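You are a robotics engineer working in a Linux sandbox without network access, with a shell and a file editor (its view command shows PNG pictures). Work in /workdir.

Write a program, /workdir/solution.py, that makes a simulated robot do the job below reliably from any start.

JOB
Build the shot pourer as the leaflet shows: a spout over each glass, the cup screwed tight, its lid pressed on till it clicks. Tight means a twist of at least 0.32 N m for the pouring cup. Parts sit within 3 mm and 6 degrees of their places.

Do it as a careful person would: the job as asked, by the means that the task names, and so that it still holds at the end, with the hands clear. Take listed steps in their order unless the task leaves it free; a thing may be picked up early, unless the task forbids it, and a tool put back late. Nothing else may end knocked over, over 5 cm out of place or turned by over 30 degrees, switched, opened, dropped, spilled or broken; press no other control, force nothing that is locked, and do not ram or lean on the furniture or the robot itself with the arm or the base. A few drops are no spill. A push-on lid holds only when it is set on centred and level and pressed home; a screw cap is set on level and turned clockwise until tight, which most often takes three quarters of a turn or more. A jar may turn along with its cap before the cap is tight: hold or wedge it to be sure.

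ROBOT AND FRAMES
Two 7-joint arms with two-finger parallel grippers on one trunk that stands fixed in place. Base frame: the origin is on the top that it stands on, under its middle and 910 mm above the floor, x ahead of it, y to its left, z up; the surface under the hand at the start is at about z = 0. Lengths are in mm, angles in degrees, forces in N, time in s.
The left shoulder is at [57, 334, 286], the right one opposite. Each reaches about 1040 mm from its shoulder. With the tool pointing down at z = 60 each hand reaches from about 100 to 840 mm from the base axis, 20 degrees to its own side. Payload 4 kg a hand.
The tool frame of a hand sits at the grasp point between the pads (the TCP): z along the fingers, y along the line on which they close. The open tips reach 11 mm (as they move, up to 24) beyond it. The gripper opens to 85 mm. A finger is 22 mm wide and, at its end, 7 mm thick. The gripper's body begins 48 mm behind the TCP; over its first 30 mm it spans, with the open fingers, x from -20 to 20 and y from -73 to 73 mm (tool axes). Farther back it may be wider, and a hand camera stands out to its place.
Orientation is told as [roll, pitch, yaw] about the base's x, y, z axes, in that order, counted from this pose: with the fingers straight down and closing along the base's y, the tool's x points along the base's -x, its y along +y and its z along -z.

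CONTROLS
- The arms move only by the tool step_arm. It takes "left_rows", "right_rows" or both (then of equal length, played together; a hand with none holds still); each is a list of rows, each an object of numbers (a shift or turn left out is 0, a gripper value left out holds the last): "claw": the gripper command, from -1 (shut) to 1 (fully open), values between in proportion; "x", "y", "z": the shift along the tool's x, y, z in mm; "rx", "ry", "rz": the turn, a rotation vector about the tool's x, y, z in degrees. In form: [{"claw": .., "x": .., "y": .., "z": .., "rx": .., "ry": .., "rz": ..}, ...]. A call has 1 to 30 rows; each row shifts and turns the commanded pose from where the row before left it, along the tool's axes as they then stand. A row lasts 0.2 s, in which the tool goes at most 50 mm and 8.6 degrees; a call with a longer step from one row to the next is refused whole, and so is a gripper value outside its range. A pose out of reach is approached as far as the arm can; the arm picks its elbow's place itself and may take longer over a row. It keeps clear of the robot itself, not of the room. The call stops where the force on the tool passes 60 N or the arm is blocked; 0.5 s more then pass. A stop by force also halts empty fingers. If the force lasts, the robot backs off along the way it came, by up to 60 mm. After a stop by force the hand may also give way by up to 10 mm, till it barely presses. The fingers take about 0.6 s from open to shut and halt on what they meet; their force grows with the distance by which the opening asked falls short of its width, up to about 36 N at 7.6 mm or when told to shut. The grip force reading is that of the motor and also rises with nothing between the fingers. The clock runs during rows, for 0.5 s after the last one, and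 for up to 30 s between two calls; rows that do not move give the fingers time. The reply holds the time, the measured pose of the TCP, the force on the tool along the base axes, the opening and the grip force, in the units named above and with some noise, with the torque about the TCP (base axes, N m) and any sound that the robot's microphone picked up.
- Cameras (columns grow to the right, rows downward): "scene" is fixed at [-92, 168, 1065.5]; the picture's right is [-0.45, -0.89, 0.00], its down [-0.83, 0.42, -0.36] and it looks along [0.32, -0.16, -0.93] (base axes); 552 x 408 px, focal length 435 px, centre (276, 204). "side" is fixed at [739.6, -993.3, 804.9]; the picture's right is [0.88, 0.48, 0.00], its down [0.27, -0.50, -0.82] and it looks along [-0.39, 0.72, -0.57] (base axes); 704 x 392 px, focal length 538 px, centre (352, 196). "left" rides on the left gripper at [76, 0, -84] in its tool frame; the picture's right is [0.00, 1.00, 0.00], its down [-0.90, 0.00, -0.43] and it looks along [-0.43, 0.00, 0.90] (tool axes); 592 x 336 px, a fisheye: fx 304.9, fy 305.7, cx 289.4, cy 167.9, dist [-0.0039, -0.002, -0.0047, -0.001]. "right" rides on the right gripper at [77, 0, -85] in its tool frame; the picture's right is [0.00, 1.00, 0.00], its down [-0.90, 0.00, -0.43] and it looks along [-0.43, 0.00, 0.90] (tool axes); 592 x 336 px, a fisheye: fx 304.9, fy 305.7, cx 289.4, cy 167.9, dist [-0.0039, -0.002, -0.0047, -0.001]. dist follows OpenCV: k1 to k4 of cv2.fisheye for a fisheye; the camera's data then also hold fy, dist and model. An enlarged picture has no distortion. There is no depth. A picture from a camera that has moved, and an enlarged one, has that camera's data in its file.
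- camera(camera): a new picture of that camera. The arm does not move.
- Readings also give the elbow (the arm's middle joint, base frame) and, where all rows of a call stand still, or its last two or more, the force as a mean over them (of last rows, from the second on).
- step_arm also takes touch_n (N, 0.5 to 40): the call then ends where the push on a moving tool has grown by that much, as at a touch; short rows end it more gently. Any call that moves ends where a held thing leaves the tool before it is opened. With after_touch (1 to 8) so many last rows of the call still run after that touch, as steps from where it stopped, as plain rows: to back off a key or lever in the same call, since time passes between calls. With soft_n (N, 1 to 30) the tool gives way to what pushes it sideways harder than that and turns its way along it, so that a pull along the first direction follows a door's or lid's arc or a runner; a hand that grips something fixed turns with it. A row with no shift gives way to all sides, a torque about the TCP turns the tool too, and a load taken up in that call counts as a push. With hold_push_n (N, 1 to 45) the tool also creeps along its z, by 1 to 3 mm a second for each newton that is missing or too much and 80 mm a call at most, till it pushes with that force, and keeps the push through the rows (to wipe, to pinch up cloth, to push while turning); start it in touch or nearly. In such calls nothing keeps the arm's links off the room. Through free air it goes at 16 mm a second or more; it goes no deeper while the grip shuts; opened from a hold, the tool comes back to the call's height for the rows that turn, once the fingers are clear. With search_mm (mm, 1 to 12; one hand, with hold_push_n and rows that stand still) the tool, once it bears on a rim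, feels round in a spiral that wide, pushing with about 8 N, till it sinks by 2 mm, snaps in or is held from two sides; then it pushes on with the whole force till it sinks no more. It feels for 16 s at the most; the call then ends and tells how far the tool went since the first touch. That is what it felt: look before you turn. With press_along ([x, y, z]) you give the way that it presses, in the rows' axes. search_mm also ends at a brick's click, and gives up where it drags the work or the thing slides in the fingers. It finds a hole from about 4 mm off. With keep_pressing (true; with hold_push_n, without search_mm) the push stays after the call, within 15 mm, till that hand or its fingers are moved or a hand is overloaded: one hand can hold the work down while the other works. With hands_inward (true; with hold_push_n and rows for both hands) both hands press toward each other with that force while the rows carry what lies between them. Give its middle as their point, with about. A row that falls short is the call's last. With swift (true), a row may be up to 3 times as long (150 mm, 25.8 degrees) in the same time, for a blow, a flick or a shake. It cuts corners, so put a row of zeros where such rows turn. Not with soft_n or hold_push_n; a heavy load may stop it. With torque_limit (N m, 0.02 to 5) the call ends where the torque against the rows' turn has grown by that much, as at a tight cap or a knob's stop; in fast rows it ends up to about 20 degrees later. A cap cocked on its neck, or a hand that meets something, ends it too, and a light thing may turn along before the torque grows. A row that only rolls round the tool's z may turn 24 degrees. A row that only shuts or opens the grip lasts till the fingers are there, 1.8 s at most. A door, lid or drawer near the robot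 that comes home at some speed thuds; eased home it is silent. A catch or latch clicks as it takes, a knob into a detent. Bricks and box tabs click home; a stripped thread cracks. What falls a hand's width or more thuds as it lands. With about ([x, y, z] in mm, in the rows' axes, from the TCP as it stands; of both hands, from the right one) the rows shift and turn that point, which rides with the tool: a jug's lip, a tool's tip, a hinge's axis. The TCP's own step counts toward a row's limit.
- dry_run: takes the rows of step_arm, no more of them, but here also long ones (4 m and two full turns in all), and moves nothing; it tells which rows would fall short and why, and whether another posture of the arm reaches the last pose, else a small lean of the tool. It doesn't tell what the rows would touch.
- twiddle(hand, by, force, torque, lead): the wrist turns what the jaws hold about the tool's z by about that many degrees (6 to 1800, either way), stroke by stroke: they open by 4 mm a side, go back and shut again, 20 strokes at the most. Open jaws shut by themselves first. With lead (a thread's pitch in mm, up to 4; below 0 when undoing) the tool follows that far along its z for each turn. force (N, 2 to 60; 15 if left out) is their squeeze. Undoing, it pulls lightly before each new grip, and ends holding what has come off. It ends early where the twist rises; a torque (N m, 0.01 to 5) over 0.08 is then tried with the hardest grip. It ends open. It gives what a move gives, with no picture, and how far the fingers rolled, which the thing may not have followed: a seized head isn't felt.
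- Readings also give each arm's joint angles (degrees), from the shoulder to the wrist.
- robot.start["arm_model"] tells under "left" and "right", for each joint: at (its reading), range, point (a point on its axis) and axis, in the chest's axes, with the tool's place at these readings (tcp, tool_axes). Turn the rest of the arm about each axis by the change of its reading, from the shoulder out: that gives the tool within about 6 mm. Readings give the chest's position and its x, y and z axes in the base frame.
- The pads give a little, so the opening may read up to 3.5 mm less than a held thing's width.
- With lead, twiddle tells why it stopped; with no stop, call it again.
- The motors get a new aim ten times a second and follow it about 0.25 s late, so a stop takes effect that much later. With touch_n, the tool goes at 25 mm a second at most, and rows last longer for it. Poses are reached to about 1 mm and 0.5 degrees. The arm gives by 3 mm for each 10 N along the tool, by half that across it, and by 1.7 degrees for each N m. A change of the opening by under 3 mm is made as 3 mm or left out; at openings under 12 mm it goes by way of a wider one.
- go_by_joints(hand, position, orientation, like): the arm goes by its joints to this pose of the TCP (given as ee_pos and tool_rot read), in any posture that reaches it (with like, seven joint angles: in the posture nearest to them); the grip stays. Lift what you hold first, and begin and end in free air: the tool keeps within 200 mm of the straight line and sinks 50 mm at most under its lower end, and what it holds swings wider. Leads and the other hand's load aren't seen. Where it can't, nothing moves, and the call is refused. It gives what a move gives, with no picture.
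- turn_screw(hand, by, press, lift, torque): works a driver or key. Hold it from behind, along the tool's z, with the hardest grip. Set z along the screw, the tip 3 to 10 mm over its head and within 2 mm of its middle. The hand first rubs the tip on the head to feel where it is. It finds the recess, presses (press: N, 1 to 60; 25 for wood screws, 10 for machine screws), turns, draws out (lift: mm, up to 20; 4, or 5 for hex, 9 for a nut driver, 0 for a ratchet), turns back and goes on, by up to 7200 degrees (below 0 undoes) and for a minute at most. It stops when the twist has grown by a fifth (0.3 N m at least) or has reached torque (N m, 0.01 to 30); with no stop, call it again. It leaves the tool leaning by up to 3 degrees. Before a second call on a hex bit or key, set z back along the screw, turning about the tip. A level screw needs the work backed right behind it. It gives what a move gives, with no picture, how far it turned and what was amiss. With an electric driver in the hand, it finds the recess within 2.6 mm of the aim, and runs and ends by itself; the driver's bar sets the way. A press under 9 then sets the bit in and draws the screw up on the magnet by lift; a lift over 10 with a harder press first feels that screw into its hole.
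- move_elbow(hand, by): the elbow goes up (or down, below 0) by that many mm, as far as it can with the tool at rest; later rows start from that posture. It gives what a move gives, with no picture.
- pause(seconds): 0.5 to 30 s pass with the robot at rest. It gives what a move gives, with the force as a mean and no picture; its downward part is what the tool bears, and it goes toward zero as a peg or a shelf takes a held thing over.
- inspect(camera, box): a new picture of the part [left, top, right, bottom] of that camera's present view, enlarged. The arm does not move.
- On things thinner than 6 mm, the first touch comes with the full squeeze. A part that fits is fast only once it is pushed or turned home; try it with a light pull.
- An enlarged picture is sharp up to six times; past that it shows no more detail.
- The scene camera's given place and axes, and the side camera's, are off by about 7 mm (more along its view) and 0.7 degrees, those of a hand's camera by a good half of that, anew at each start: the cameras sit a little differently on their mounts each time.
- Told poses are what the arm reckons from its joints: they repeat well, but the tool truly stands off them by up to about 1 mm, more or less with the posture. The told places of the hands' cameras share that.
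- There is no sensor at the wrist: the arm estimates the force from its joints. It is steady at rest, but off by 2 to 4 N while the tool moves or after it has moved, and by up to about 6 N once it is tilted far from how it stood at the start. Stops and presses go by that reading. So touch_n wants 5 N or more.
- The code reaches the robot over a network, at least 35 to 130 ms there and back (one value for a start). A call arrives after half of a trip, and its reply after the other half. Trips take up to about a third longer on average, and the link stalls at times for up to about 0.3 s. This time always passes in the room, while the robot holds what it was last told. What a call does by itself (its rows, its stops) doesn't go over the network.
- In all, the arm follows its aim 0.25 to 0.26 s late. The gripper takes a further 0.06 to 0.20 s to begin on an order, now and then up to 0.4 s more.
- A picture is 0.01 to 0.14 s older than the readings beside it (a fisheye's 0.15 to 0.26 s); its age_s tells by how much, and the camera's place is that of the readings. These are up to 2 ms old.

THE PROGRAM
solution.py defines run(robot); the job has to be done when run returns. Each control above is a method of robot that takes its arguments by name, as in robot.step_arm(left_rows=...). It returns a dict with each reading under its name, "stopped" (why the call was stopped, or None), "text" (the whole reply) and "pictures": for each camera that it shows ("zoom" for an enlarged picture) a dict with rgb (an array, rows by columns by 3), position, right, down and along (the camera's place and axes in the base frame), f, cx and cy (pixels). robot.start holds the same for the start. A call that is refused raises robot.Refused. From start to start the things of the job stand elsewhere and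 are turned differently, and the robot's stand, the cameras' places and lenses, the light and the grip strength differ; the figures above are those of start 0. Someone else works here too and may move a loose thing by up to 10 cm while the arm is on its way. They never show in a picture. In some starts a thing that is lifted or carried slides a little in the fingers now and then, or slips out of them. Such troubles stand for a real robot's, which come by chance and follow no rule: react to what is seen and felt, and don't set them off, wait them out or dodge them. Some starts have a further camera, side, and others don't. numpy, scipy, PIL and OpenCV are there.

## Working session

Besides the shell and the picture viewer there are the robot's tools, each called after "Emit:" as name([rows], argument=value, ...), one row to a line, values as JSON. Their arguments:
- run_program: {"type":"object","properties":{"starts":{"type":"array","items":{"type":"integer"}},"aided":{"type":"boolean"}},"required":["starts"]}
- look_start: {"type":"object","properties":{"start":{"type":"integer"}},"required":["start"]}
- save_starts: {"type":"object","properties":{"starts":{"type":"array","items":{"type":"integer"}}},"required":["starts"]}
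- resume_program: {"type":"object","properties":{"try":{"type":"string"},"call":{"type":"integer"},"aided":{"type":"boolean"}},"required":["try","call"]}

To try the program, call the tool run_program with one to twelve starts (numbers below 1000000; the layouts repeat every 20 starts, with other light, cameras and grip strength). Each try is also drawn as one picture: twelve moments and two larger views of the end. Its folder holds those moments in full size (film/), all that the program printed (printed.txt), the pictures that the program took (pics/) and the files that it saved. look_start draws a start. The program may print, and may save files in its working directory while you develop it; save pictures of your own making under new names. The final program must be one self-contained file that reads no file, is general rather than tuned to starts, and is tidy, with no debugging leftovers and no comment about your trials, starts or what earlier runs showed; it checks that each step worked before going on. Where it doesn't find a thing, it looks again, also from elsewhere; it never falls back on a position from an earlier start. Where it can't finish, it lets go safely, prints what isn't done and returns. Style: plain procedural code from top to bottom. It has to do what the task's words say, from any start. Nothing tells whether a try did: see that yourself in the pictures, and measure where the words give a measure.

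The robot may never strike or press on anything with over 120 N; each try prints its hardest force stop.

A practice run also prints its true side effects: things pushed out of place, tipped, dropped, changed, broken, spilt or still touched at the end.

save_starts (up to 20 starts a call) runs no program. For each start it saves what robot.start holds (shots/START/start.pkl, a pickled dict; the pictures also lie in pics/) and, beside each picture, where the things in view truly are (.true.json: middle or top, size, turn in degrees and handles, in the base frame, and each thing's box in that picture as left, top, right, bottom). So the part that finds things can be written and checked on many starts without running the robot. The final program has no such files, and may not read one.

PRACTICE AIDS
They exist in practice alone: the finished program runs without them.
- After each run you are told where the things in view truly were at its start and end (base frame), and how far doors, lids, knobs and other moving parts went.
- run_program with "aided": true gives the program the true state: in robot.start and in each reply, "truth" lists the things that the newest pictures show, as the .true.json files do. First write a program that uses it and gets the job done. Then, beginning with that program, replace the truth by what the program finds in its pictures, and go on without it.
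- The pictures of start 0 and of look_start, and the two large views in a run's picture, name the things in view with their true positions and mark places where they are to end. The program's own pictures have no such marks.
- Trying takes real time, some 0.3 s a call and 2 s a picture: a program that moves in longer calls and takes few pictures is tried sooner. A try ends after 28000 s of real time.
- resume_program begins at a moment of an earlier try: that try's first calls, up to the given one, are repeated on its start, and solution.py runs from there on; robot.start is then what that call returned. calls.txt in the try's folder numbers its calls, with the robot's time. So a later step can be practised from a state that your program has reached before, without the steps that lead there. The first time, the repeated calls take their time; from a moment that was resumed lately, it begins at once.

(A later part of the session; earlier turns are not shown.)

View /workdir/v/a.png

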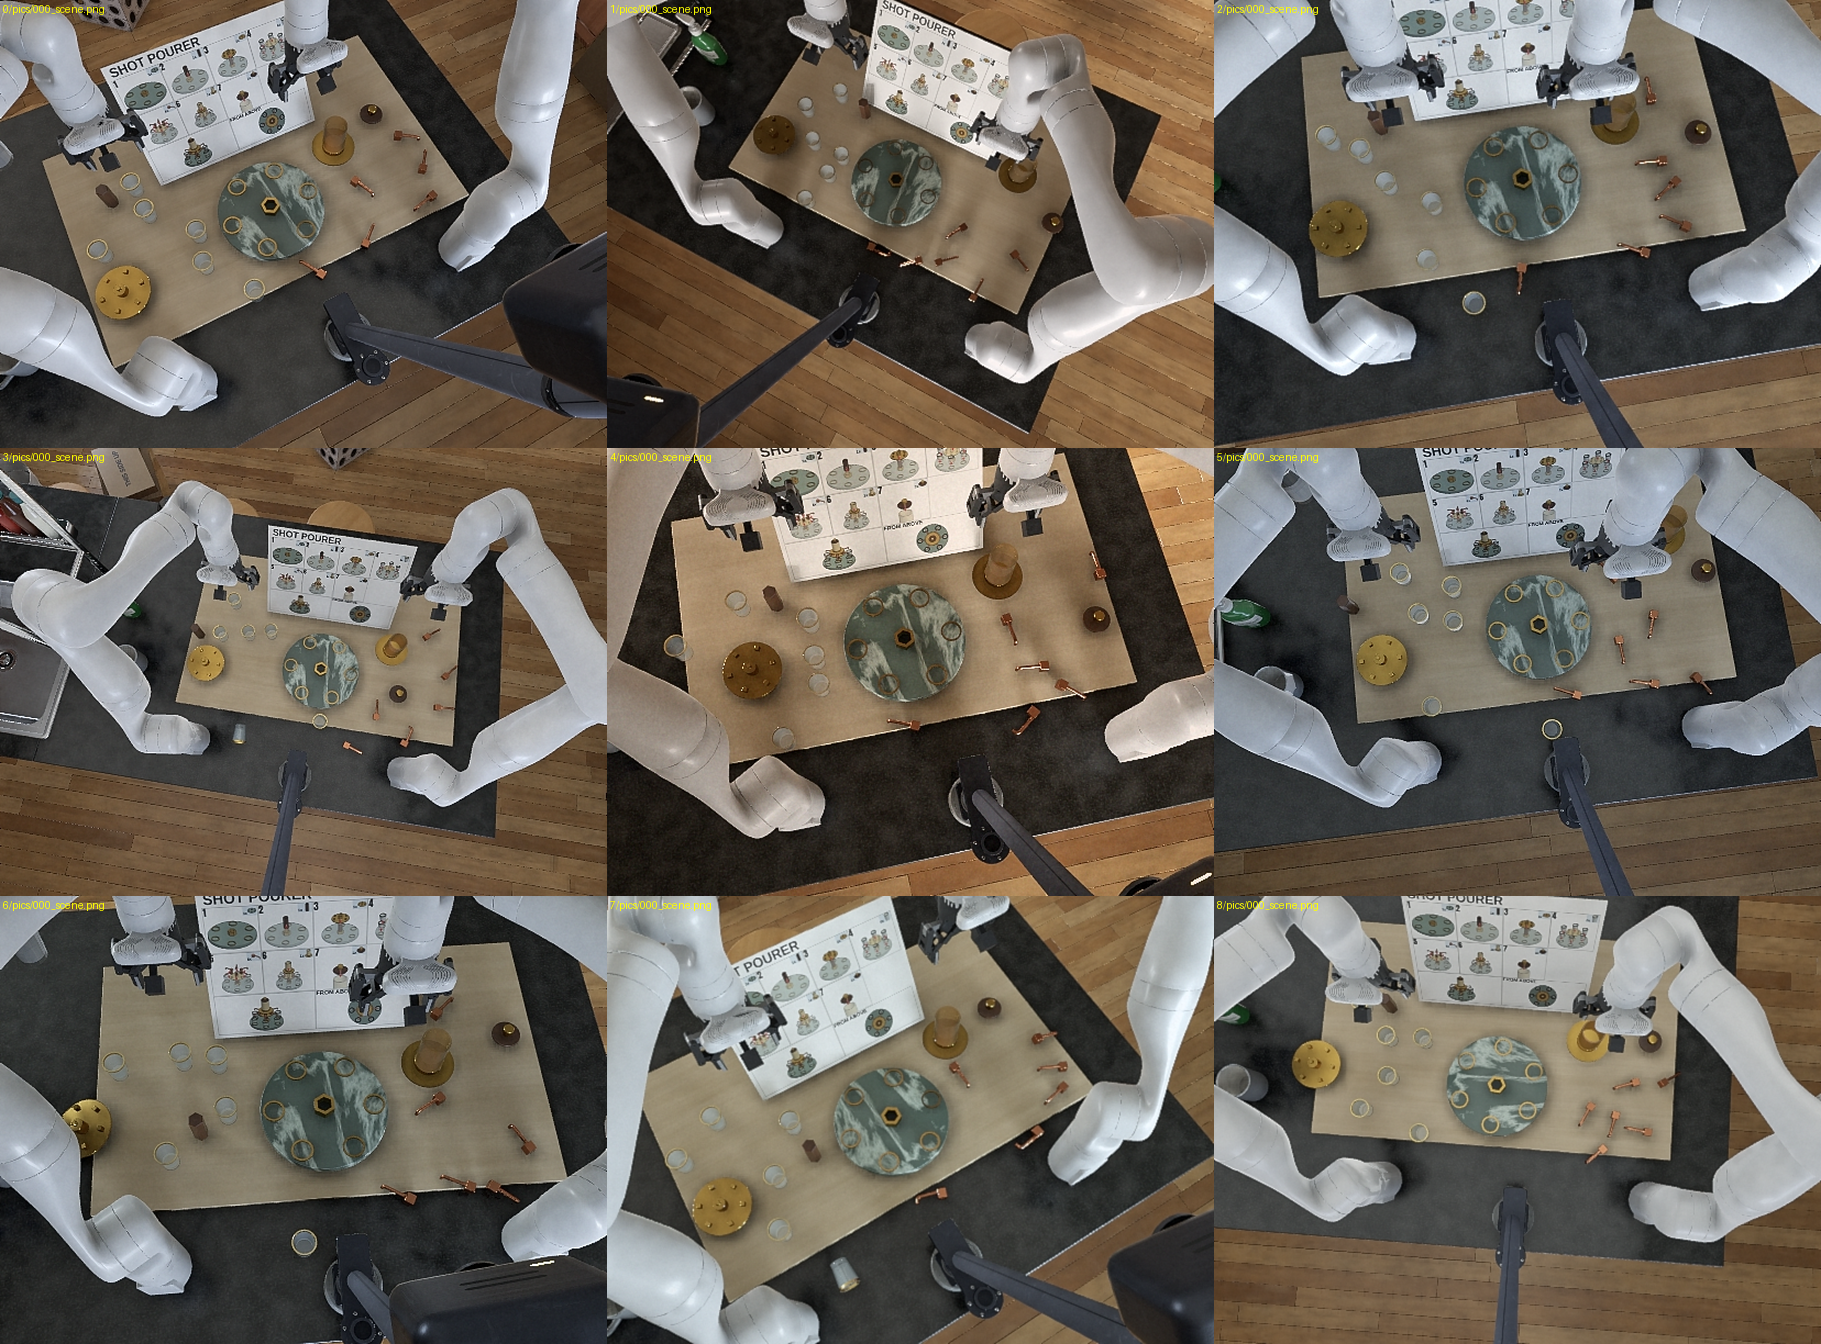

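View /workdir/v/b.png

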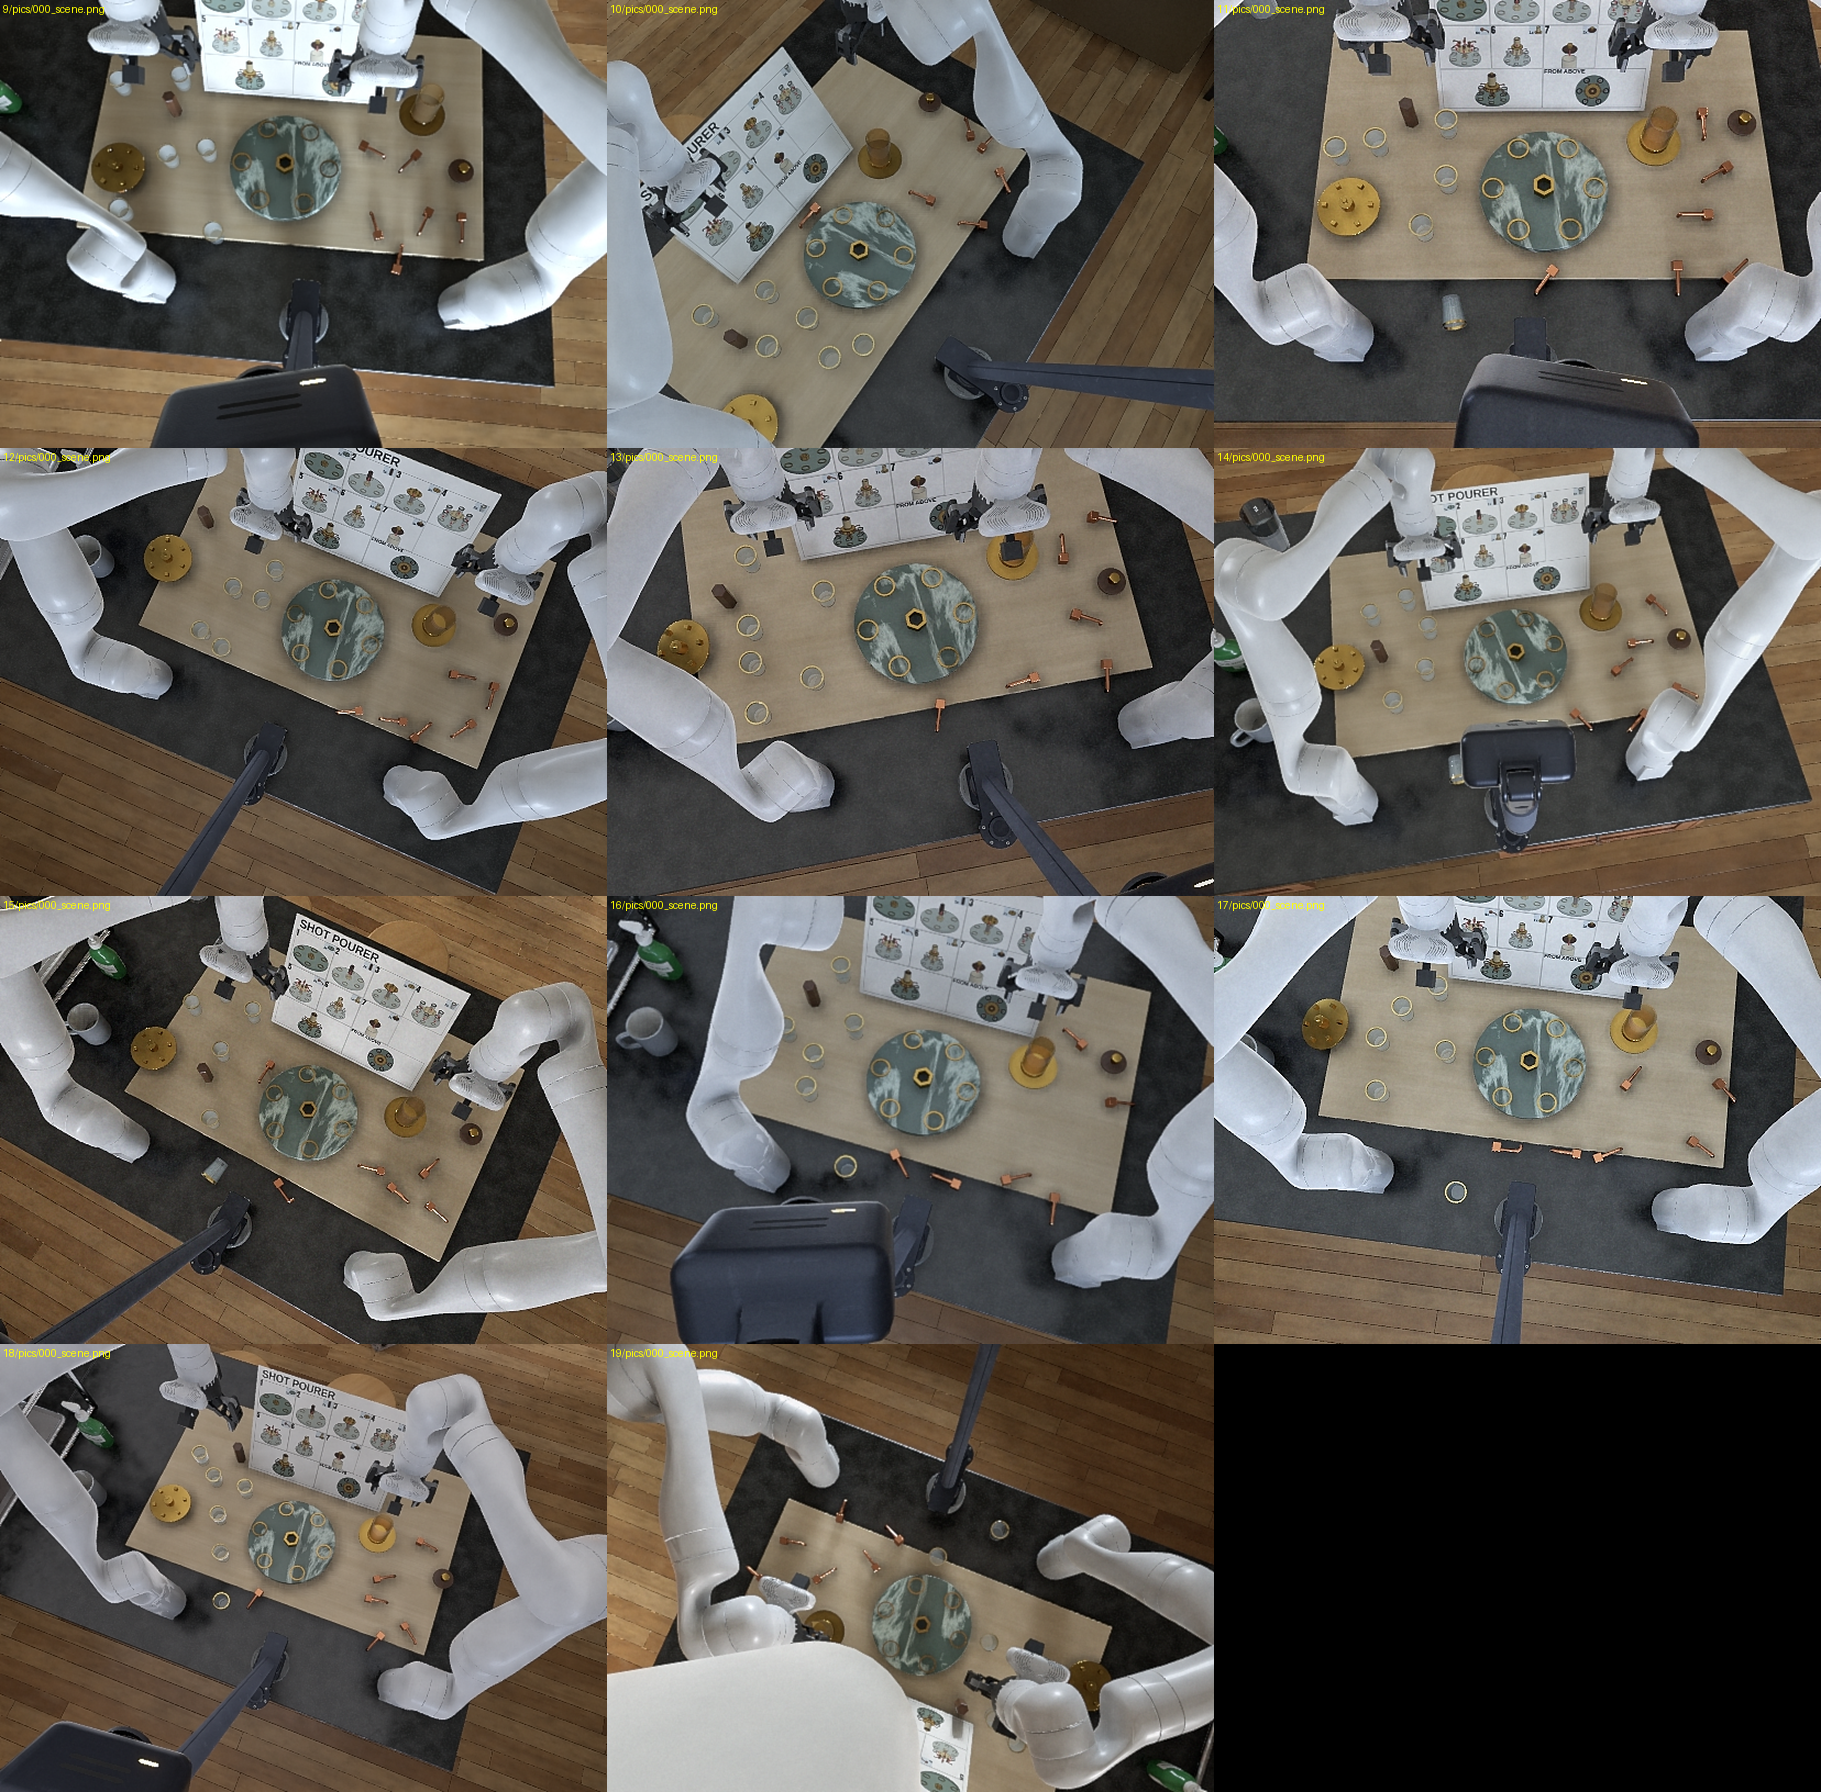

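```bash
cd /workdir; cat > solution.py <<'EOF'
import numpy as np, time, os, pickle
from scipy.spatial.transform import Rotation as Rot
DOWN=np.diag([-1.,1,-1])
def pose(r,h):
    return np.array(r[h+'_ee_pos'],float), Rot.from_euler('xyz',r[h+'_tool_rot'],degrees=True).as_matrix()@DOWN
def ori(yaw,pitch=0):
    return Rot.from_euler('z',yaw,degrees=True).as_matrix()@Rot.from_euler('y',pitch,degrees=True).as_matrix()@DOWN
def rows(p0,R0,p1,R1,claw=None):
    rv=Rot.from_matrix(R0.T@R1).as_rotvec(degrees=True)
    n=int(max(np.linalg.norm(p1-p0)/40,np.linalg.norm(rv)/8,1))+1
    out=[]
    for i in range(n):
        R=R0@Rot.from_rotvec(rv*i/n,degrees=True).as_matrix()
        d=R.T@(p1-p0)/n
        o=dict(x=d[0],y=d[1],z=d[2],rx=rv[0]/n,ry=rv[1]/n,rz=rv[2]/n)
        o={k:float(v) for k,v in o.items()}
        if claw is not None:o['claw']=claw
        out.append(o)
    return out
def run(robot):
    print(os.getcwd(), os.cpu_count(), [a for a in dir(robot) if not a.startswith('_')])
    r=robot.start
    t=time.time()
    def go(p,R,h='left',**k):
        nonlocal r
        t=time.time()
        r=robot.step_arm(**{h+'_rows':rows(*pose(r,h),np.array(p,float),R,**k)})
        print('GO',p,'->',r[h+'_ee_pos'],r[h+'_tool_rot'],r[h+'_joint angles'],r[h+'_contact_force'],r['stopped'],list(r.get('pictures',{})),'clock',r['clock'],'real',round(time.time()-t,2))
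    go([450,-300,300],ori(0),'right')
    print(r['text'])
    go([400,100,200],ori(0))
    go([400,100,200],ori(0))
    go([400,100,200],ori(0))
    go([400,100,200],ori(45))
    go([400,100,200],ori(0))
    d=robot.dry_run(left_rows=[dict(rz=170)]);print(d)
    d=robot.dry_run(left_rows=[dict(rz=-170)]);print(d)
    d=robot.dry_run(left_rows=[dict(x=300,z=150)]);print(d)
    t=time.time()
    r=robot.go_by_joints(hand='left',position=[340,100,200],orientation=[0,0,90]);print(r['text'],time.time()-t)
    t=time.time()
    c=robot.camera(camera='left');print(c['text'],c.keys(),time.time()-t)
    t=time.time()
    c=robot.inspect(camera='left',box=[200,80,400,280]);print(c['text'],c.keys(),time.time()-t,{k:(v if k!='rgb' else v.shape) for k,v in c['pictures']['zoom'].items()})
    c=robot.inspect(camera='left',box=[0,0,592,336]);print(c['text'],time.time()-t,{k:(v if k!='rgb' else v.shape) for k,v in c['pictures']['zoom'].items()})
    c=robot.inspect(camera='left',box=[128,0,464,336]);print(c['text'],time.time()-t,{k:(v if k!='rgb' else v.shape) for k,v in c['pictures']['zoom'].items()})
    for cl in (0.5,0,-0.5,-1):
        r=robot.step_arm(left_rows=[dict(claw=cl)]); print(cl,r['left_opening'],r['left_gripper_force'],r['clock'])
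        c=robot.camera(camera='left')
    t=time.time()
    a=np.random.rand(1000,1000); a@a; print('mm',time.time()-t)
EOF
```

```text
(no output)
```

Emit:
run_program(starts=[0], aided=true)

```text
start 0: the program ran to its end; ended at 18 s after 22 calls; force stops 0; side effects: none; picture: runs/003_start0/film.png
truly, at the start (base frame, mm): marble base middle [339.0, 20.0, 29.0], turned -90.0 degrees; walnut column middle [530.0, 349.0, 47.0], turned 139.0 degrees; brass hub middle [304.0, 395.0, 35.0], turned -90.0 degrees; shot glass middle [172.0, 137.0, 37.0], turned 107.0 degrees; copper spout middle [169.0, 0.0, 15.0], turned 31.0 degrees; shot glass middle [279.0, 211.0, 37.0], turned 107.0 degrees; copper spout middle [290.0, -376.0, 19.0], turned -40.0 degrees; shot glass middle [407.0, 406.0, 37.0], turned -109.0 degrees; copper spout middle [179.0, -156.0, 19.0], turned -51.0 degrees; shot glass middle [533.0, 287.0, 37.0], turned -101.0 degrees; copper spout middle [194.0, -317.0, 19.0], turned 101.0 degrees; shot glass middle [355.0, 196.0, 37.0], turned -79.0 degrees; copper spout middle [294.0, -205.0, 19.0], turned -157.0 degrees; shot glass middle [455.0, 282.0, 37.0], turned -156.0 degrees; copper spout middle [368.0, -375.0, 19.0], turned -123.0 degrees; pouring cup middle [430.0, -196.0, 57.0], turned 82.0 degrees
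truly, at the end (base frame, mm): marble base middle [339.0, 20.0, 29.0], turned -90.0 degrees; walnut column middle [530.0, 349.0, 47.0], turned 139.0 degrees; brass hub middle [304.0, 395.0, 35.0], turned -90.0 degrees; shot glass middle [172.0, 137.0, 37.0], turned 107.0 degrees; copper spout middle [169.0, 0.0, 15.0], turned 31.0 degrees; shot glass middle [279.0, 211.0, 37.0], turned 107.0 degrees; copper spout middle [290.0, -376.0, 19.0], turned -40.0 degrees; shot glass middle [407.0, 406.0, 37.0], turned -109.0 degrees; copper spout middle [179.0, -156.0, 19.0], turned -51.0 degrees; shot glass middle [533.0, 287.0, 37.0], turned -101.0 degrees; copper spout middle [194.0, -317.0, 19.0], turned 101.0 degrees; shot glass middle [355.0, 196.0, 37.0], turned -79.0 degrees; copper spout middle [294.0, -205.0, 19.0], turned -157.0 degrees; shot glass middle [455.0, 282.0, 37.0], turned -156.0 degrees; copper spout middle [368.0, -375.0, 19.0], turned -123.0 degrees; pouring cup middle [430.0, -196.0, 57.0], turned 82.0 degrees
94.0, -205.0, 19.0], 'size': [66.0, 18.0, 20.0], 'yaw': -157.0, 'tilt': 0, 'foot_top_z': [9.0, 29.0]}, {'name': 'shot glass', 'centre': [455.0, 282.0, 37.0], 'size': [44.0, 43.0, 55.0], 'yaw': -156.0, 'tilt': 0, 'foot_top_z': [9.0, 64.0]}, {'name': 'copper spout', 'centre': [368.0, -375.0, 19.0], 'size': [66.0, 18.0, 20.0], 'yaw': -123.0, 'tilt': 0, 'foot_top_z': [9.0, 29.0]}, {'name': 'pouring cup', 'centre': [430.0, -196.0, 57.0], 'size': [108.0, 108.0, 96.0], 'yaw': 82.0, 'tilt': 0, 'foot_top_z': [9.0, 105.0]}], 'pictures': {}}
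clock: 12.9
left_ee_pos: [339.3, 99.7, 199.9]
left_tool_rot: [-0.1, -0.1, 90.2]
left_contact_force: [-0.3, 0.6, -2.0]
left_ft_torque: [-0.1, -0.07, -0.06]
left_opening: 85.1
left_gripper_force: 0.1
left_joint angles: [39.6, 14.7, 0.3, 111.0, 0.0, 54.3, 50.4]
left_elbow: [145.9, 266.0, 693.0]
right_ee_pos: [450.2, -300.4, 300.0]
right_tool_rot: [-0.1, 0.1, -0.1]
right_contact_force: [0.2, -0.3, -1.4]
right_ft_torque: [-0.09, 0.04, 0.03]
right_opening: 85.1
right_gripper_force: 0.1
right_joint angles: [-21.9, 15.2, -33.8, 93.0, 8.8, 74.5, 166.7]
right_elbow: [157.0, -376.0, 693.0]
chest position: [-0.0, 0.1, 285.8]
chest axes: [[1.0, 0.0, 0.0], [0.0, 1.0, 0.0], [0.0, 0.0, 1.0]] 3.0252013206481934
taken dict_keys(['stopped', 'text', 'taken', 'truth', 'pictures']) 2.18758487701416
2.71 times; it has an f, cx and cy of its own dict_keys(['stopped', 'text', '2.71 times; it has an f, cx and cy of its own', 'truth', 'pictures']) 1.5252282619476318 {'position': array([339.8,  23.7, 283.2]), 'right': array([-1.    , -0.004 , -0.0012]), 'down': array([-0.0041,  0.9026,  0.4305]), 'along': array([-7.000e-04,  4.305e-01, -9.026e-01]), 'f': 826.1, 'cx': 261.8, 'cy': 257.3, 'age_s': 0.189, 'rgb': (592, 592, 3)}
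0.45 times; it has an f, cx and cy of its own 2.8906259536743164 {'position': array([339.8,  23.7, 283.2]), 'right': array([-1.    , -0.0038, -0.0011]), 'down': array([-0.0039,  0.9025,  0.4305]), 'along': array([-6.000e-04,  4.305e-01, -9.025e-01]), 'f': 138.0, 'cx': 295.8, 'cy': 295.8, 'age_s': 0.215, 'rgb': (592, 592, 3)}
1.37 times; it has an f, cx and cy of its own 4.233299970626831 {'position': array([339.8,  23.7, 283.2]), 'right': array([-1.    , -0.0037, -0.0011]), 'down': array([-0.0038,  0.9025,  0.4306]), 'along': array([-6.000e-04,  4.306e-01, -9.025e-01]), 'f': 417.4, 'cx': 280.9, 'cy': 295.5, 'age_s': 0.209, 'rgb': (592, 592, 3)}
0.5 64.4 0.1 14.1
0 42.5 0.0 15.2
-0.5 21.1 0.0 16.4
-1 0.0 26.2 17.7
mm 0.040550947189331055
```

```bash
cd /workdir; d=$(ls -d runs/* | tail -1); cat $d/printed.txt; ls $d/pics
```

```text
/workdir/runs/003_start0 2 ['Refused', 'start']
GO [450, -300, 300] -> [450.2, -300.4, 300.0] [0.0, 0.1, -0.1] [-22.0, 15.2, -33.8, 93.0, 8.7, 74.5, 166.7] [0.2, -0.3, -1.3] None [] clock 1.7 real 1.33
clock: 1.7
left_ee_pos: [472.8, 267.7, 264.2]
left_tool_rot: [0.0, 0.0, 0.0]
left_contact_force: [0.0, 0.0, 0.1]
left_ft_torque: [0.0, 0.01, -0.01]
left_opening: 85.1
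left_gripper_force: 0.0
left_joint angles: [-34.7, 32.8, -69.2, 92.5, 31.3, 76.8, 141.1]
left_elbow: [237.8, 465.0, 642.9]
right_ee_pos: [450.2, -300.4, 300.0]
right_tool_rot: [0.0, 0.1, -0.1]
right_contact_force: [0.2, -0.3, -1.3]
right_ft_torque: [-0.09, 0.04, 0.04]
right_opening: 85.1
right_gripper_force: 0.1
right_joint angles: [-22.0, 15.2, -33.8, 93.0, 8.7, 74.5, 166.7]
right_elbow: [157.0, -376.0, 693.0]
right joints allow a turn about the tool's z of: [360.0, -10.0]
chest position: [-0.0, 0.1, 285.8]
chest axes: [[1.0, -0.0001, 0.0], [0.0001, 1.0, 0.0], [0.0, 0.0, 1.0]]
GO [400, 100, 200] -> [399.5, 99.8, 200.6] [0.1, 0.0, 0.0] [-6.5, 34.2, -62.3, 101.0, 33.2, 65.7, 113.6] [0.0, 0.5, -0.4] None [] clock 3.4 real 1.29
GO [400, 100, 200] -> [400.3, 99.6, 199.5] [0.0, 0.0, 0.1] [-6.5, 34.3, -62.3, 101.0, 33.3, 65.5, 113.7] [-0.1, 0.4, -0.3] None [] clock 4.4 real 0.77
GO [400, 100, 200] -> [400.0, 100.9, 200.8] [0.0, 0.0, 0.1] [-6.8, 34.1, -62.4, 101.1, 33.1, 65.5, 113.9] [-0.5, -0.5, -1.3] None [] clock 5.3 real 0.67
GO [400, 100, 200] -> [400.4, 99.4, 199.5] [-0.2, -0.1, 44.9] [-0.3, 28.8, -49.9, 101.4, 25.0, 61.3, 76.8] [-0.9, 0.8, -0.4] None [] clock 7.1 real 1.6
GO [400, 100, 200] -> [399.7, 100.5, 200.5] [0.0, 0.5, 0.0] [-6.5, 34.2, -61.9, 100.7, 32.4, 65.8, 114.6] [0.2, 1.0, -1.4] None [] clock 8.8 real 1.36
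{'stopped': None, 'text': 'left hand would fall short: row 1 (row 1: joint 6, 7 at its end (1 is at the shoulder); short by 2.0 mm and 70.0 degrees; another posture of the arm reaches the last pose)', 'left hand would fall short': 'row 1 (row 1: joint 6, 7 at its end (1 is at the shoulder); short by 2.0 mm and 70.0 degrees; another posture of the arm reaches the last pose)', 'truth': [{'name': 'marble base', 'centre': [339.0, 20.0, 29.0], 'size': [250.0, 250.0, 40.0], 'yaw': -90.0, 'tilt': 0, 'foot_top_z': [9.0, 49.0]}, {'name': 'walnut column', 'centre': [530.0, 349.0, 47.0], 'size': [26.0, 30.0, 75.0], 'yaw': 139.0, 'tilt': 0, 'foot_top_z': [9.0, 84.0]}, {'name': 'brass hub', 'centre': [304.0, 395.0, 35.0], 'size': [120.0, 120.0, 51.0], 'yaw': -90.0, 'tilt': 0, 'foot_top_z': [9.0, 60.0]}, {'name': 'shot glass', 'centre': [172.0, 137.0, 37.0], 'size': [44.0, 43.0, 55.0], 'yaw': 107.0, 'tilt': 0, 'foot_top_z': [9.0, 64.0]}, {'name': 'copper spout', 'centre': [169.0, 0.0, 15.0], 'size': [66.0, 18.0, 20.0], 'yaw': 31.0, 'tilt': 9, 'foot_top_z': [0.0, 30.0]}, {'name': 'shot glass', 'centre': [279.0, 211.0, 37.0], 'size': [44.0, 43.0, 55.0], 'yaw': 107.0, 'tilt': 0, 'foot_top_z': [9.0, 64.0]}, {'name': 'copper spout', 'centre': [290.0, -376.0, 19.0], 'size': [66.0, 18.0, 20.0], 'yaw': -40.0, 'tilt': 0, 'foot_top_z': [9.0, 29.0]}, {'name': 'shot glass', 'centre': [407.0, 406.0, 37.0], 'size': [44.0, 43.0, 55.0], 'yaw': -109.0, 'tilt': 0, 'foot_top_z': [9.0, 64.0]}, {'name': 'copper spout', 'centre': [179.0, -156.0, 19.0], 'size': [66.0, 18.0, 20.0], 'yaw': -51.0, 'tilt': 0, 'foot_top_z': [9.0, 29.0]}, {'name': 'shot glass', 'centre': [533.0, 287.0, 37.0], 'size': [44.0, 43.0, 55.0], 'yaw': -101.0, 'tilt': 0, 'foot_top_z': [9.0, 64.0]}, {'name': 'copper spout', 'centre': [194.0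, -317.0, 19.0], 'size': [66.0, 18.0, 20.0], 'yaw': 101.0, 'tilt': 0, 'foot_top_z': [9.0, 29.0]}, {'name': 'shot glass', 'centre': [355.0, 196.0, 37.0], 'size': [44.0, 43.0, 55.0], 'yaw': -79.0, 'tilt': 0, 'foot_top_z': [9.0, 64.0]}, {'name': 'copper spout', 'centre': [294.0, -205.0, 19.0], 'size': [66.0, 18.0, 20.0], 'yaw': -157.0, 'tilt': 0, 'foot_top_z': [9.0, 29.0]}, {'name': 'shot glass', 'centre': [455.0, 282.0, 37.0], 'size': [44.0, 43.0, 55.0], 'yaw': -156.0, 'tilt': 0, 'foot_top_z': [9.0, 64.0]}, {'name': 'copper spout', 'centre': [368.0, -375.0, 19.0], 'size': [66.0, 18.0, 20.0], 'yaw': -123.0, 'tilt': 0, 'foot_top_z': [9.0, 29.0]}, {'name': 'pouring cup', 'centre': [430.0, -196.0, 57.0], 'size': [108.0, 108.0, 96.0], 'yaw': 82.0, 'tilt': 0, 'foot_top_z': [9.0, 105.0]}], 'pictures': {}}
{'stopped': None, 'text': 'every row is in reach', 'every row is in reach': '', 'truth': [{'name': 'marble base', 'centre': [339.0, 20.0, 29.0], 'size': [250.0, 250.0, 40.0], 'yaw': -90.0, 'tilt': 0, 'foot_top_z': [9.0, 49.0]}, {'name': 'walnut column', 'centre': [530.0, 349.0, 47.0], 'size': [26.0, 30.0, 75.0], 'yaw': 139.0, 'tilt': 0, 'foot_top_z': [9.0, 84.0]}, {'name': 'brass hub', 'centre': [304.0, 395.0, 35.0], 'size': [120.0, 120.0, 51.0], 'yaw': -90.0, 'tilt': 0, 'foot_top_z': [9.0, 60.0]}, {'name': 'shot glass', 'centre': [172.0, 137.0, 37.0], 'size': [44.0, 43.0, 55.0], 'yaw': 107.0, 'tilt': 0, 'foot_top_z': [9.0, 64.0]}, {'name': 'copper spout', 'centre': [169.0, 0.0, 15.0], 'size': [66.0, 18.0, 20.0], 'yaw': 31.0, 'tilt': 9, 'foot_top_z': [0.0, 30.0]}, {'name': 'shot glass', 'centre': [279.0, 211.0, 37.0], 'size': [44.0, 43.0, 55.0], 'yaw': 107.0, 'tilt': 0, 'foot_top_z': [9.0, 64.0]}, {'name': 'copper spout', 'centre': [290.0, -376.0, 19.0], 'size': [66.0, 18.0, 20.0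], 'yaw': -40.0, 'tilt': 0, 'foot_top_z': [9.0, 29.0]}, {'name': 'shot glass', 'centre': [407.0, 406.0, 37.0], 'size': [44.0, 43.0, 55.0], 'yaw': -109.0, 'tilt': 0, 'foot_top_z': [9.0, 64.0]}, {'name': 'copper spout', 'centre': [179.0, -156.0, 19.0], 'size': [66.0, 18.0, 20.0], 'yaw': -51.0, 'tilt': 0, 'foot_top_z': [9.0, 29.0]}, {'name': 'shot glass', 'centre': [533.0, 287.0, 37.0], 'size': [44.0, 43.0, 55.0], 'yaw': -101.0, 'tilt': 0, 'foot_top_z': [9.0, 64.0]}, {'name': 'copper spout', 'centre': [194.0, -317.0, 19.0], 'size': [66.0, 18.0, 20.0], 'yaw': 101.0, 'tilt': 0, 'foot_top_z': [9.0, 29.0]}, {'name': 'shot glass', 'centre': [355.0, 196.0, 37.0], 'size': [44.0, 43.0, 55.0], 'yaw': -79.0, 'tilt': 0, 'foot_top_z': [9.0, 64.0]}, {'name': 'copper spout', 'centre': [294.0, -205.0, 19.0], 'size': [66.0, 18.0, 20.0], 'yaw': -157.0, 'tilt': 0, 'foot_top_z': [9.0, 29.0]}, {'name': 'shot glass', 'centre': [455.0, 282.0, 37.0], 'size': [44.0, 43.0, 55.0], 'yaw': -156.0, 'tilt': 0, 'foot_top_z': [9.0, 64.0]}, {'name': 'copper spout', 'centre': [368.0, -375.0, 19.0], 'size': [66.0, 18.0, 20.0], 'yaw': -123.0, 'tilt': 0, 'foot_top_z': [9.0, 29.0]}, {'name': 'pouring cup', 'centre': [430.0, -196.0, 57.0], 'size': [108.0, 108.0, 96.0], 'yaw': 82.0, 'tilt': 0, 'foot_top_z': [9.0, 105.0]}], 'pictures': {}}
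{'stopped': None, 'text': 'every row is in reach', 'every row is in reach': '', 'truth': [{'name': 'marble base', 'centre': [339.0, 20.0, 29.0], 'size': [250.0, 250.0, 40.0], 'yaw': -90.0, 'tilt': 0, 'foot_top_z': [9.0, 49.0]}, {'name': 'walnut column', 'centre': [530.0, 349.0, 47.0], 'size': [26.0, 30.0, 75.0], 'yaw': 139.0, 'tilt': 0, 'foot_top_z': [9.0, 84.0]}, {'name': 'brass hub', 'centre': [304.0, 395.0, 35.0], 'size': [120.0, 120.0, 51.0], 'yaw': -90.0, 'tilt': 0, 'foot_top_z': [9.0, 60.0]}, {'name': 'shot glass', 'centre': [172.0, 137.0, 37.0], 'size': [44.0, 43.0, 55.0], 'yaw': 107.0, 'tilt': 0, 'foot_top_z': [9.0, 64.0]}, {'name': 'copper spout', 'centre': [169.0, 0.0, 15.0], 'size': [66.0, 18.0, 20.0], 'yaw': 31.0, 'tilt': 9, 'foot_top_z': [0.0, 30.0]}, {'name': 'shot glass', 'centre': [279.0, 211.0, 37.0], 'size': [44.0, 43.0, 55.0], 'yaw': 107.0, 'tilt': 0, 'foot_top_z': [9.0, 64.0]}, {'name': 'copper spout', 'centre': [290.0, -376.0, 19.0], 'size': [66.0, 18.0, 20.0], 'yaw': -40.0, 'tilt': 0, 'foot_top_z': [9.0, 29.0]}, {'name': 'shot glass', 'centre': [407.0, 406.0, 37.0], 'size': [44.0, 43.0, 55.0], 'yaw': -109.0, 'tilt': 0, 'foot_top_z': [9.0, 64.0]}, {'name': 'copper spout', 'centre': [179.0, -156.0, 19.0], 'size': [66.0, 18.0, 20.0], 'yaw': -51.0, 'tilt': 0, 'foot_top_z': [9.0, 29.0]}, {'name': 'shot glass', 'centre': [533.0, 287.0, 37.0], 'size': [44.0, 43.0, 55.0], 'yaw': -101.0, 'tilt': 0, 'foot_top_z': [9.0, 64.0]}, {'name': 'copper spout', 'centre': [194.0, -317.0, 19.0], 'size': [66.0, 18.0, 20.0], 'yaw': 101.0, 'tilt': 0, 'foot_top_z': [9.0, 29.0]}, {'name': 'shot glass', 'centre': [355.0, 196.0, 37.0], 'size': [44.0, 43.0, 55.0], 'yaw': -79.0, 'tilt': 0, 'foot_top_z': [9.0, 64.0]}, {'name': 'copper spout', 'centre': [294.0, -205.0, 19.0], 'size':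 [66.0, 18.0, 20.0], 'yaw': -157.0, 'tilt': 0, 'foot_top_z': [9.0, 29.0]}, {'name': 'shot glass', 'centre': [455.0, 282.0, 37.0], 'size': [44.0, 43.0, 55.0], 'yaw': -156.0, 'tilt': 0, 'foot_top_z': [9.0, 64.0]}, {'name': 'copper spout', 'centre': [368.0, -375.0, 19.0], 'size': [66.0, 18.0, 20.0], 'yaw': -123.0, 'tilt': 0, 'foot_top_z': [9.0, 29.0]}, {'name': 'pouring cup', 'centre': [430.0, -196.0, 57.0], 'size': [108.0, 108.0, 96.0], 'yaw': 82.0, 'tilt': 0, 'foot_top_z': [9.0, 105.0]}], 'pictures': {}}
clock: 12.9
left_ee_pos: [339.3, 99.7, 199.9]
left_tool_rot: [-0.1, -0.1, 90.2]
left_contact_force: [-0.3, 0.6, -2.0]
left_ft_torque: [-0.1, -0.07, -0.06]
left_opening: 85.1
left_gripper_force: 0.1
left_joint angles: [39.6, 14.7, 0.3, 111.0, 0.0, 54.3, 50.4]
left_elbow: [145.9, 266.0, 693.0]
right_ee_pos: [450.2, -300.4, 300.0]
right_tool_rot: [-0.1, 0.1, -0.1]
right_contact_force: [0.2, -0.3, -1.4]
right_ft_torque: [-0.09, 0.04, 0.03]
right_opening: 85.1
right_gripper_force: 0.1
right_joint angles: [-21.9, 15.2, -33.8, 93.0, 8.8, 74.5, 166.7]
right_elbow: [157.0, -376.0, 693.0]
chest position: [-0.0, 0.1, 285.8]
chest axes: [[1.0, 0.0, 0.0], [0.0, 1.0, 0.0], [0.0, 0.0, 1.0]] 3.0252013206481934
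taken dict_keys(['stopped', 'text', 'taken', 'truth', 'pictures']) 2.18758487701416
2.71 times; it has an f, cx and cy of its own dict_keys(['stopped', 'text', '2.71 times; it has an f, cx and cy of its own', 'truth', 'pictures']) 1.5252282619476318 {'position': array([339.8,  23.7, 283.2]), 'right': array([-1.    , -0.004 , -0.0012]), 'down': array([-0.0041,  0.9026,  0.4305]), 'along': array([-7.000e-04,  4.305e-01, -9.026e-01]), 'f': 826.1, 'cx': 261.8, 'cy': 257.3, 'age_s': 0.189, 'rgb': (592, 592, 3)}
0.45 times; it has an f, cx and cy of its own 2.8906259536743164 {'position': array([339.8,  23.7, 283.2]), 'right': array([-1.    , -0.0038, -0.0011]), 'down': array([-0.0039,  0.9025,  0.4305]), 'along': array([-6.000e-04,  4.305e-01, -9.025e-01]), 'f': 138.0, 'cx': 295.8, 'cy': 295.8, 'age_s': 0.215, 'rgb': (592, 592, 3)}
1.37 times; it has an f, cx and cy of its own 4.233299970626831 {'position': array([339.8,  23.7, 283.2]), 'right': array([-1.    , -0.0037, -0.0011]), 'down': array([-0.0038,  0.9025,  0.4306]), 'along': array([-6.000e-04,  4.306e-01, -9.025e-01]), 'f': 417.4, 'cx': 280.9, 'cy': 295.5, 'age_s': 0.209, 'rgb': (592, 592, 3)}
0.5 64.4 0.1 14.1
0 42.5 0.0 15.2
-0.5 21.1 0.0 16.4
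-1 0.0 26.2 17.7
mm 0.040550947189331055
000_left.json
000_left.png
000_right.json
000_right.png
000_scene.json
000_scene.png
000_side.json
000_side.png
013_left.json
013_left.png
014_zoom.json
014_zoom.png
015_zoom.json
015_zoom.png
016_zoom.json
016_zoom.png
018_left.json
018_left.png
020_left.json
020_left.png
022_left.json
022_left.png
024_left.json
024_left.png
```

```bash
cd /workdir; cat > xlib.py <<'EOF'
import numpy as np, time, os, pickle
from scipy.spatial.transform import Rotation as Rot
DOWN=np.diag([-1.,1,-1])
S={}
SH={'left':np.array([60,330.]),'right':np.array([60,-330.])}
def init(robot):
    S['robot']=robot;S['r']=robot.start;S['n']=0
    for h in SH:S[h]=pose(h)
def pose(h):
    r=S['r']
    return np.array(r[h+'_ee_pos'],float), Rot.from_euler('xyz',r[h+'_tool_rot'],degrees=True).as_matrix()@DOWN
def rz(a):return Rot.from_euler('z',a,degrees=True).as_matrix()
def ori(yaw,pitch=0):
    return rz(yaw)@Rot.from_euler('y',pitch,degrees=True).as_matrix()@DOWN
def split(R):
    M=R@DOWN; z=M[:,2]; ax=np.cross([0,0,1],z); s=np.linalg.norm(ax)
    tv=ax/s*np.arctan2(s,z[2]) if s>1e-9 else np.zeros(3)
    Y=Rot.from_rotvec(-tv).as_matrix()@M
    return tv,np.degrees(np.arctan2(Y[1,0],Y[0,0]))
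def path(h,p0,R0,p1,R1,step=40):
    t0,y0=split(R0);t1,y1=split(R1)
    az=lambda p:np.degrees(np.arctan2(*(p[:2]-SH[h])[::-1]))
    lo=-10 if h=='left' else 10
    j=S['r'][h+'_joint angles'][6]
    un=lambda y,p:(y-az(p)-lo)%360+lo+az(p)
    y0=un(y0,p0);y1=un(y1,p1)
    if np.linalg.norm(p1-p0)<1e9 and abs((y1-y0+180)%360-180)<10:y1=y0+(y1-y0+180)%360-180
    n=int(max(np.linalg.norm(p1-p0)/step,np.hypot(y1-y0,np.degrees(np.linalg.norm(t1-t0)))/8,0))+1
    return [(p0+(p1-p0)*s,Rot.from_rotvec(t0+(t1-t0)*s).as_matrix()@ori(y0+(y1-y0)*s)) for s in np.linspace(0,1,n+1)]
def torows(P,claw=None):
    out=[]
    for (a,A),(b,B) in zip(P,P[1:]):
        d=A.T@(b-a);rv=Rot.from_matrix(A.T@B).as_rotvec(degrees=True)
        o={k:float(v) for k,v in zip(('x','y','z','rx','ry','rz'),[*d,*rv])}
        if claw is not None:o['claw']=claw
        out.append(o)
    return out
def show(h,tag=''):
    r=S['r']
    print(tag,h,r[h+'_ee_pos'],r[h+'_tool_rot'],'J',[round(a) for a in r[h+'_joint angles']],'F',r[h+'_contact_force'],'T',r[h+'_ft_torque'],'op',r[h+'_opening'],r[h+'_gripper_force'],r['stopped'],'t',r['clock'],[l for l in r['text'].split('\n') if not l.startswith(('left_','right_','chest','clock')) and 'joints allow' not in l])
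def go(h,p,R=None,claw=None,step=40,quiet=True,**k):
    p=np.array(p,float)
    if R is None:R=S[h][1]
    rows=torows(path(h,*S[h],p,R,step),claw)
    for i in range(0,len(rows),30):
        S['r']=S['robot'].step_arm(**{h+'_rows':rows[i:i+30]},**k)
    S[h]=(p,R)
    q,Q=pose(h)
    bad=np.linalg.norm(q-p)>3 or S['r']['stopped'] or Rot.from_matrix(Q.T@R).magnitude()>0.03
    if bad:S[h]=(q,Q)
    if bad or not quiet:show(h,f'GO {np.round(p,1)}')
def claw(h,mm):
    S['r']=S['robot'].step_arm(**{h+'_rows':[dict(claw=float(np.clip(mm/42.5-1,-1,1)))]})
CAM=np.array([76.5,0,-84.5]);AL=np.array([-0.4293,0,0.9032])
def lookpose(t,yaw,dist,pitch=0):
    R=ori(yaw,pitch)
    return np.array(t,float)-R@(CAM+AL*dist),R
def snap(h,name,t=None,half=None):
    rb=S['robot']
    if t is None:
        r=rb.camera(camera=h);pic=r['pictures'][h]
    else:
        if h in SH:
            p,R=pose(h);c=R.T@(np.array(t,float)-p)-CAM
            c=np.array([c[1],c@[-0.9032,0,-0.4293],c@AL]);th=np.arctan2(np.hypot(*c[:2]),c[2])
            k=S['robot'].start['pictures'][h]
            uv=np.array([k['cx'],k['cy']])+k['f']*th*c[:2]/max(np.hypot(*c[:2]),1e-6)
        else:
            k=S['robot'].start['pictures'][h];d=np.array(t,float)-k['position'];c=np.array([d@k['right'],d@k['down'],d@k['along']])
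            uv=np.array([k['cx'],k['cy']])+k['f']*c[:2]/c[2]
        w=k['f']*half/np.linalg.norm(c);H,W=k['rgb'].shape[:2]
        box=[max(0,uv[0]-w),max(0,uv[1]-w),min(W,uv[0]+w),min(H,uv[1]+w)]
        r=rb.inspect(camera=h,box=[int(round(b)) for b in box]);pic=r['pictures']['zoom']
    pickle.dump(dict(pic=pic,hand=h,truth=r.get('truth'),r={k:v for k,v in S['r'].items() if k not in('pictures','truth','text','arm_model')}),open(f'{name}.pkl','wb'))
    return pic
EOF
cat > x1.py <<'EOF'
def run(robot):
    init(robot)
    h='left'
    go('right',[430,-400,330],ori(-40))
    go(h,[400,200,250],ori(40),quiet=False)
    for i in range(3):
        S['r']=robot.pause(seconds=0.5);show(h)
    for i in range(6):
        go(h,S[h][0]+[0.3,0,0],quiet=False)
    for i in range(3):
        go(h,S[h][0]+[0,0,-0.5],quiet=False)
    for k,(yaw,d,pt) in enumerate([(0,300,0),(90,300,0),(170,300,0),(250,300,0),(250,240,20),(90,240,-20)]):
        go(h,*lookpose([339,20,30],yaw,d,pt),quiet=False)
        snap(h,f'base{k}',[339,20,30],130)
        snap(h,f'sock{k}',[339,20,40],30)
        if k==0:snap(h,'basefish')
    for k,(yaw,d,pt) in enumerate([(50,260,0),(140,260,0),(230,260,20),(100,260,-30)]):
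        go(h,*lookpose([304,395,35],yaw,d,pt),quiet=False)
        snap(h,f'hub{k}',[304,395,35],70)
    for k,(yaw,d,pt) in enumerate([(50,240,0),(140,240,0),(270,260,-25)]):
        go(h,*lookpose([530,349,47],yaw,d,pt),quiet=False)
        snap(h,f'col{k}',[530,349,47],45)
        snap(h,f'glass{k}',[533,287,37],45)
    go(h,[400,400,330],ori(60))
    h='right'
    for k,(yaw,d,pt) in enumerate([(0,300,0),(-90,300,0),(-170,300,0),(-250,300,0)]):
        go(h,*lookpose([339,20,30],yaw,d,pt),quiet=False)
        snap(h,f'rbase{k}',[339,20,30],130)
    for k,(yaw,d,pt) in enumerate([(-30,290,0),(-130,290,0),(-250,300,-25)]):
        go(h,*lookpose([430,-196,55],yaw,d,pt),quiet=False)
        snap(h,f'cup{k}',[430,-196,55],70)
        snap(h,f'lid{k}',[470,-305,20],45)
        snap(h,f'spout{k}',[368,-375,19],42)
    for k,(yaw,d,pt) in enumerate([(-33,250,0),(-123,250,0),(-213,270,-25)]):
        go(h,*lookpose([368,-375,19],yaw,d,pt),quiet=False)
        snap(h,f'spout{k+3}',[368,-375,19],42)
        snap(h,f'lid{k+3}',[470,-305,20],45)
EOF
cat xlib.py x1.py > solution.py
```

```text
(no output)
```

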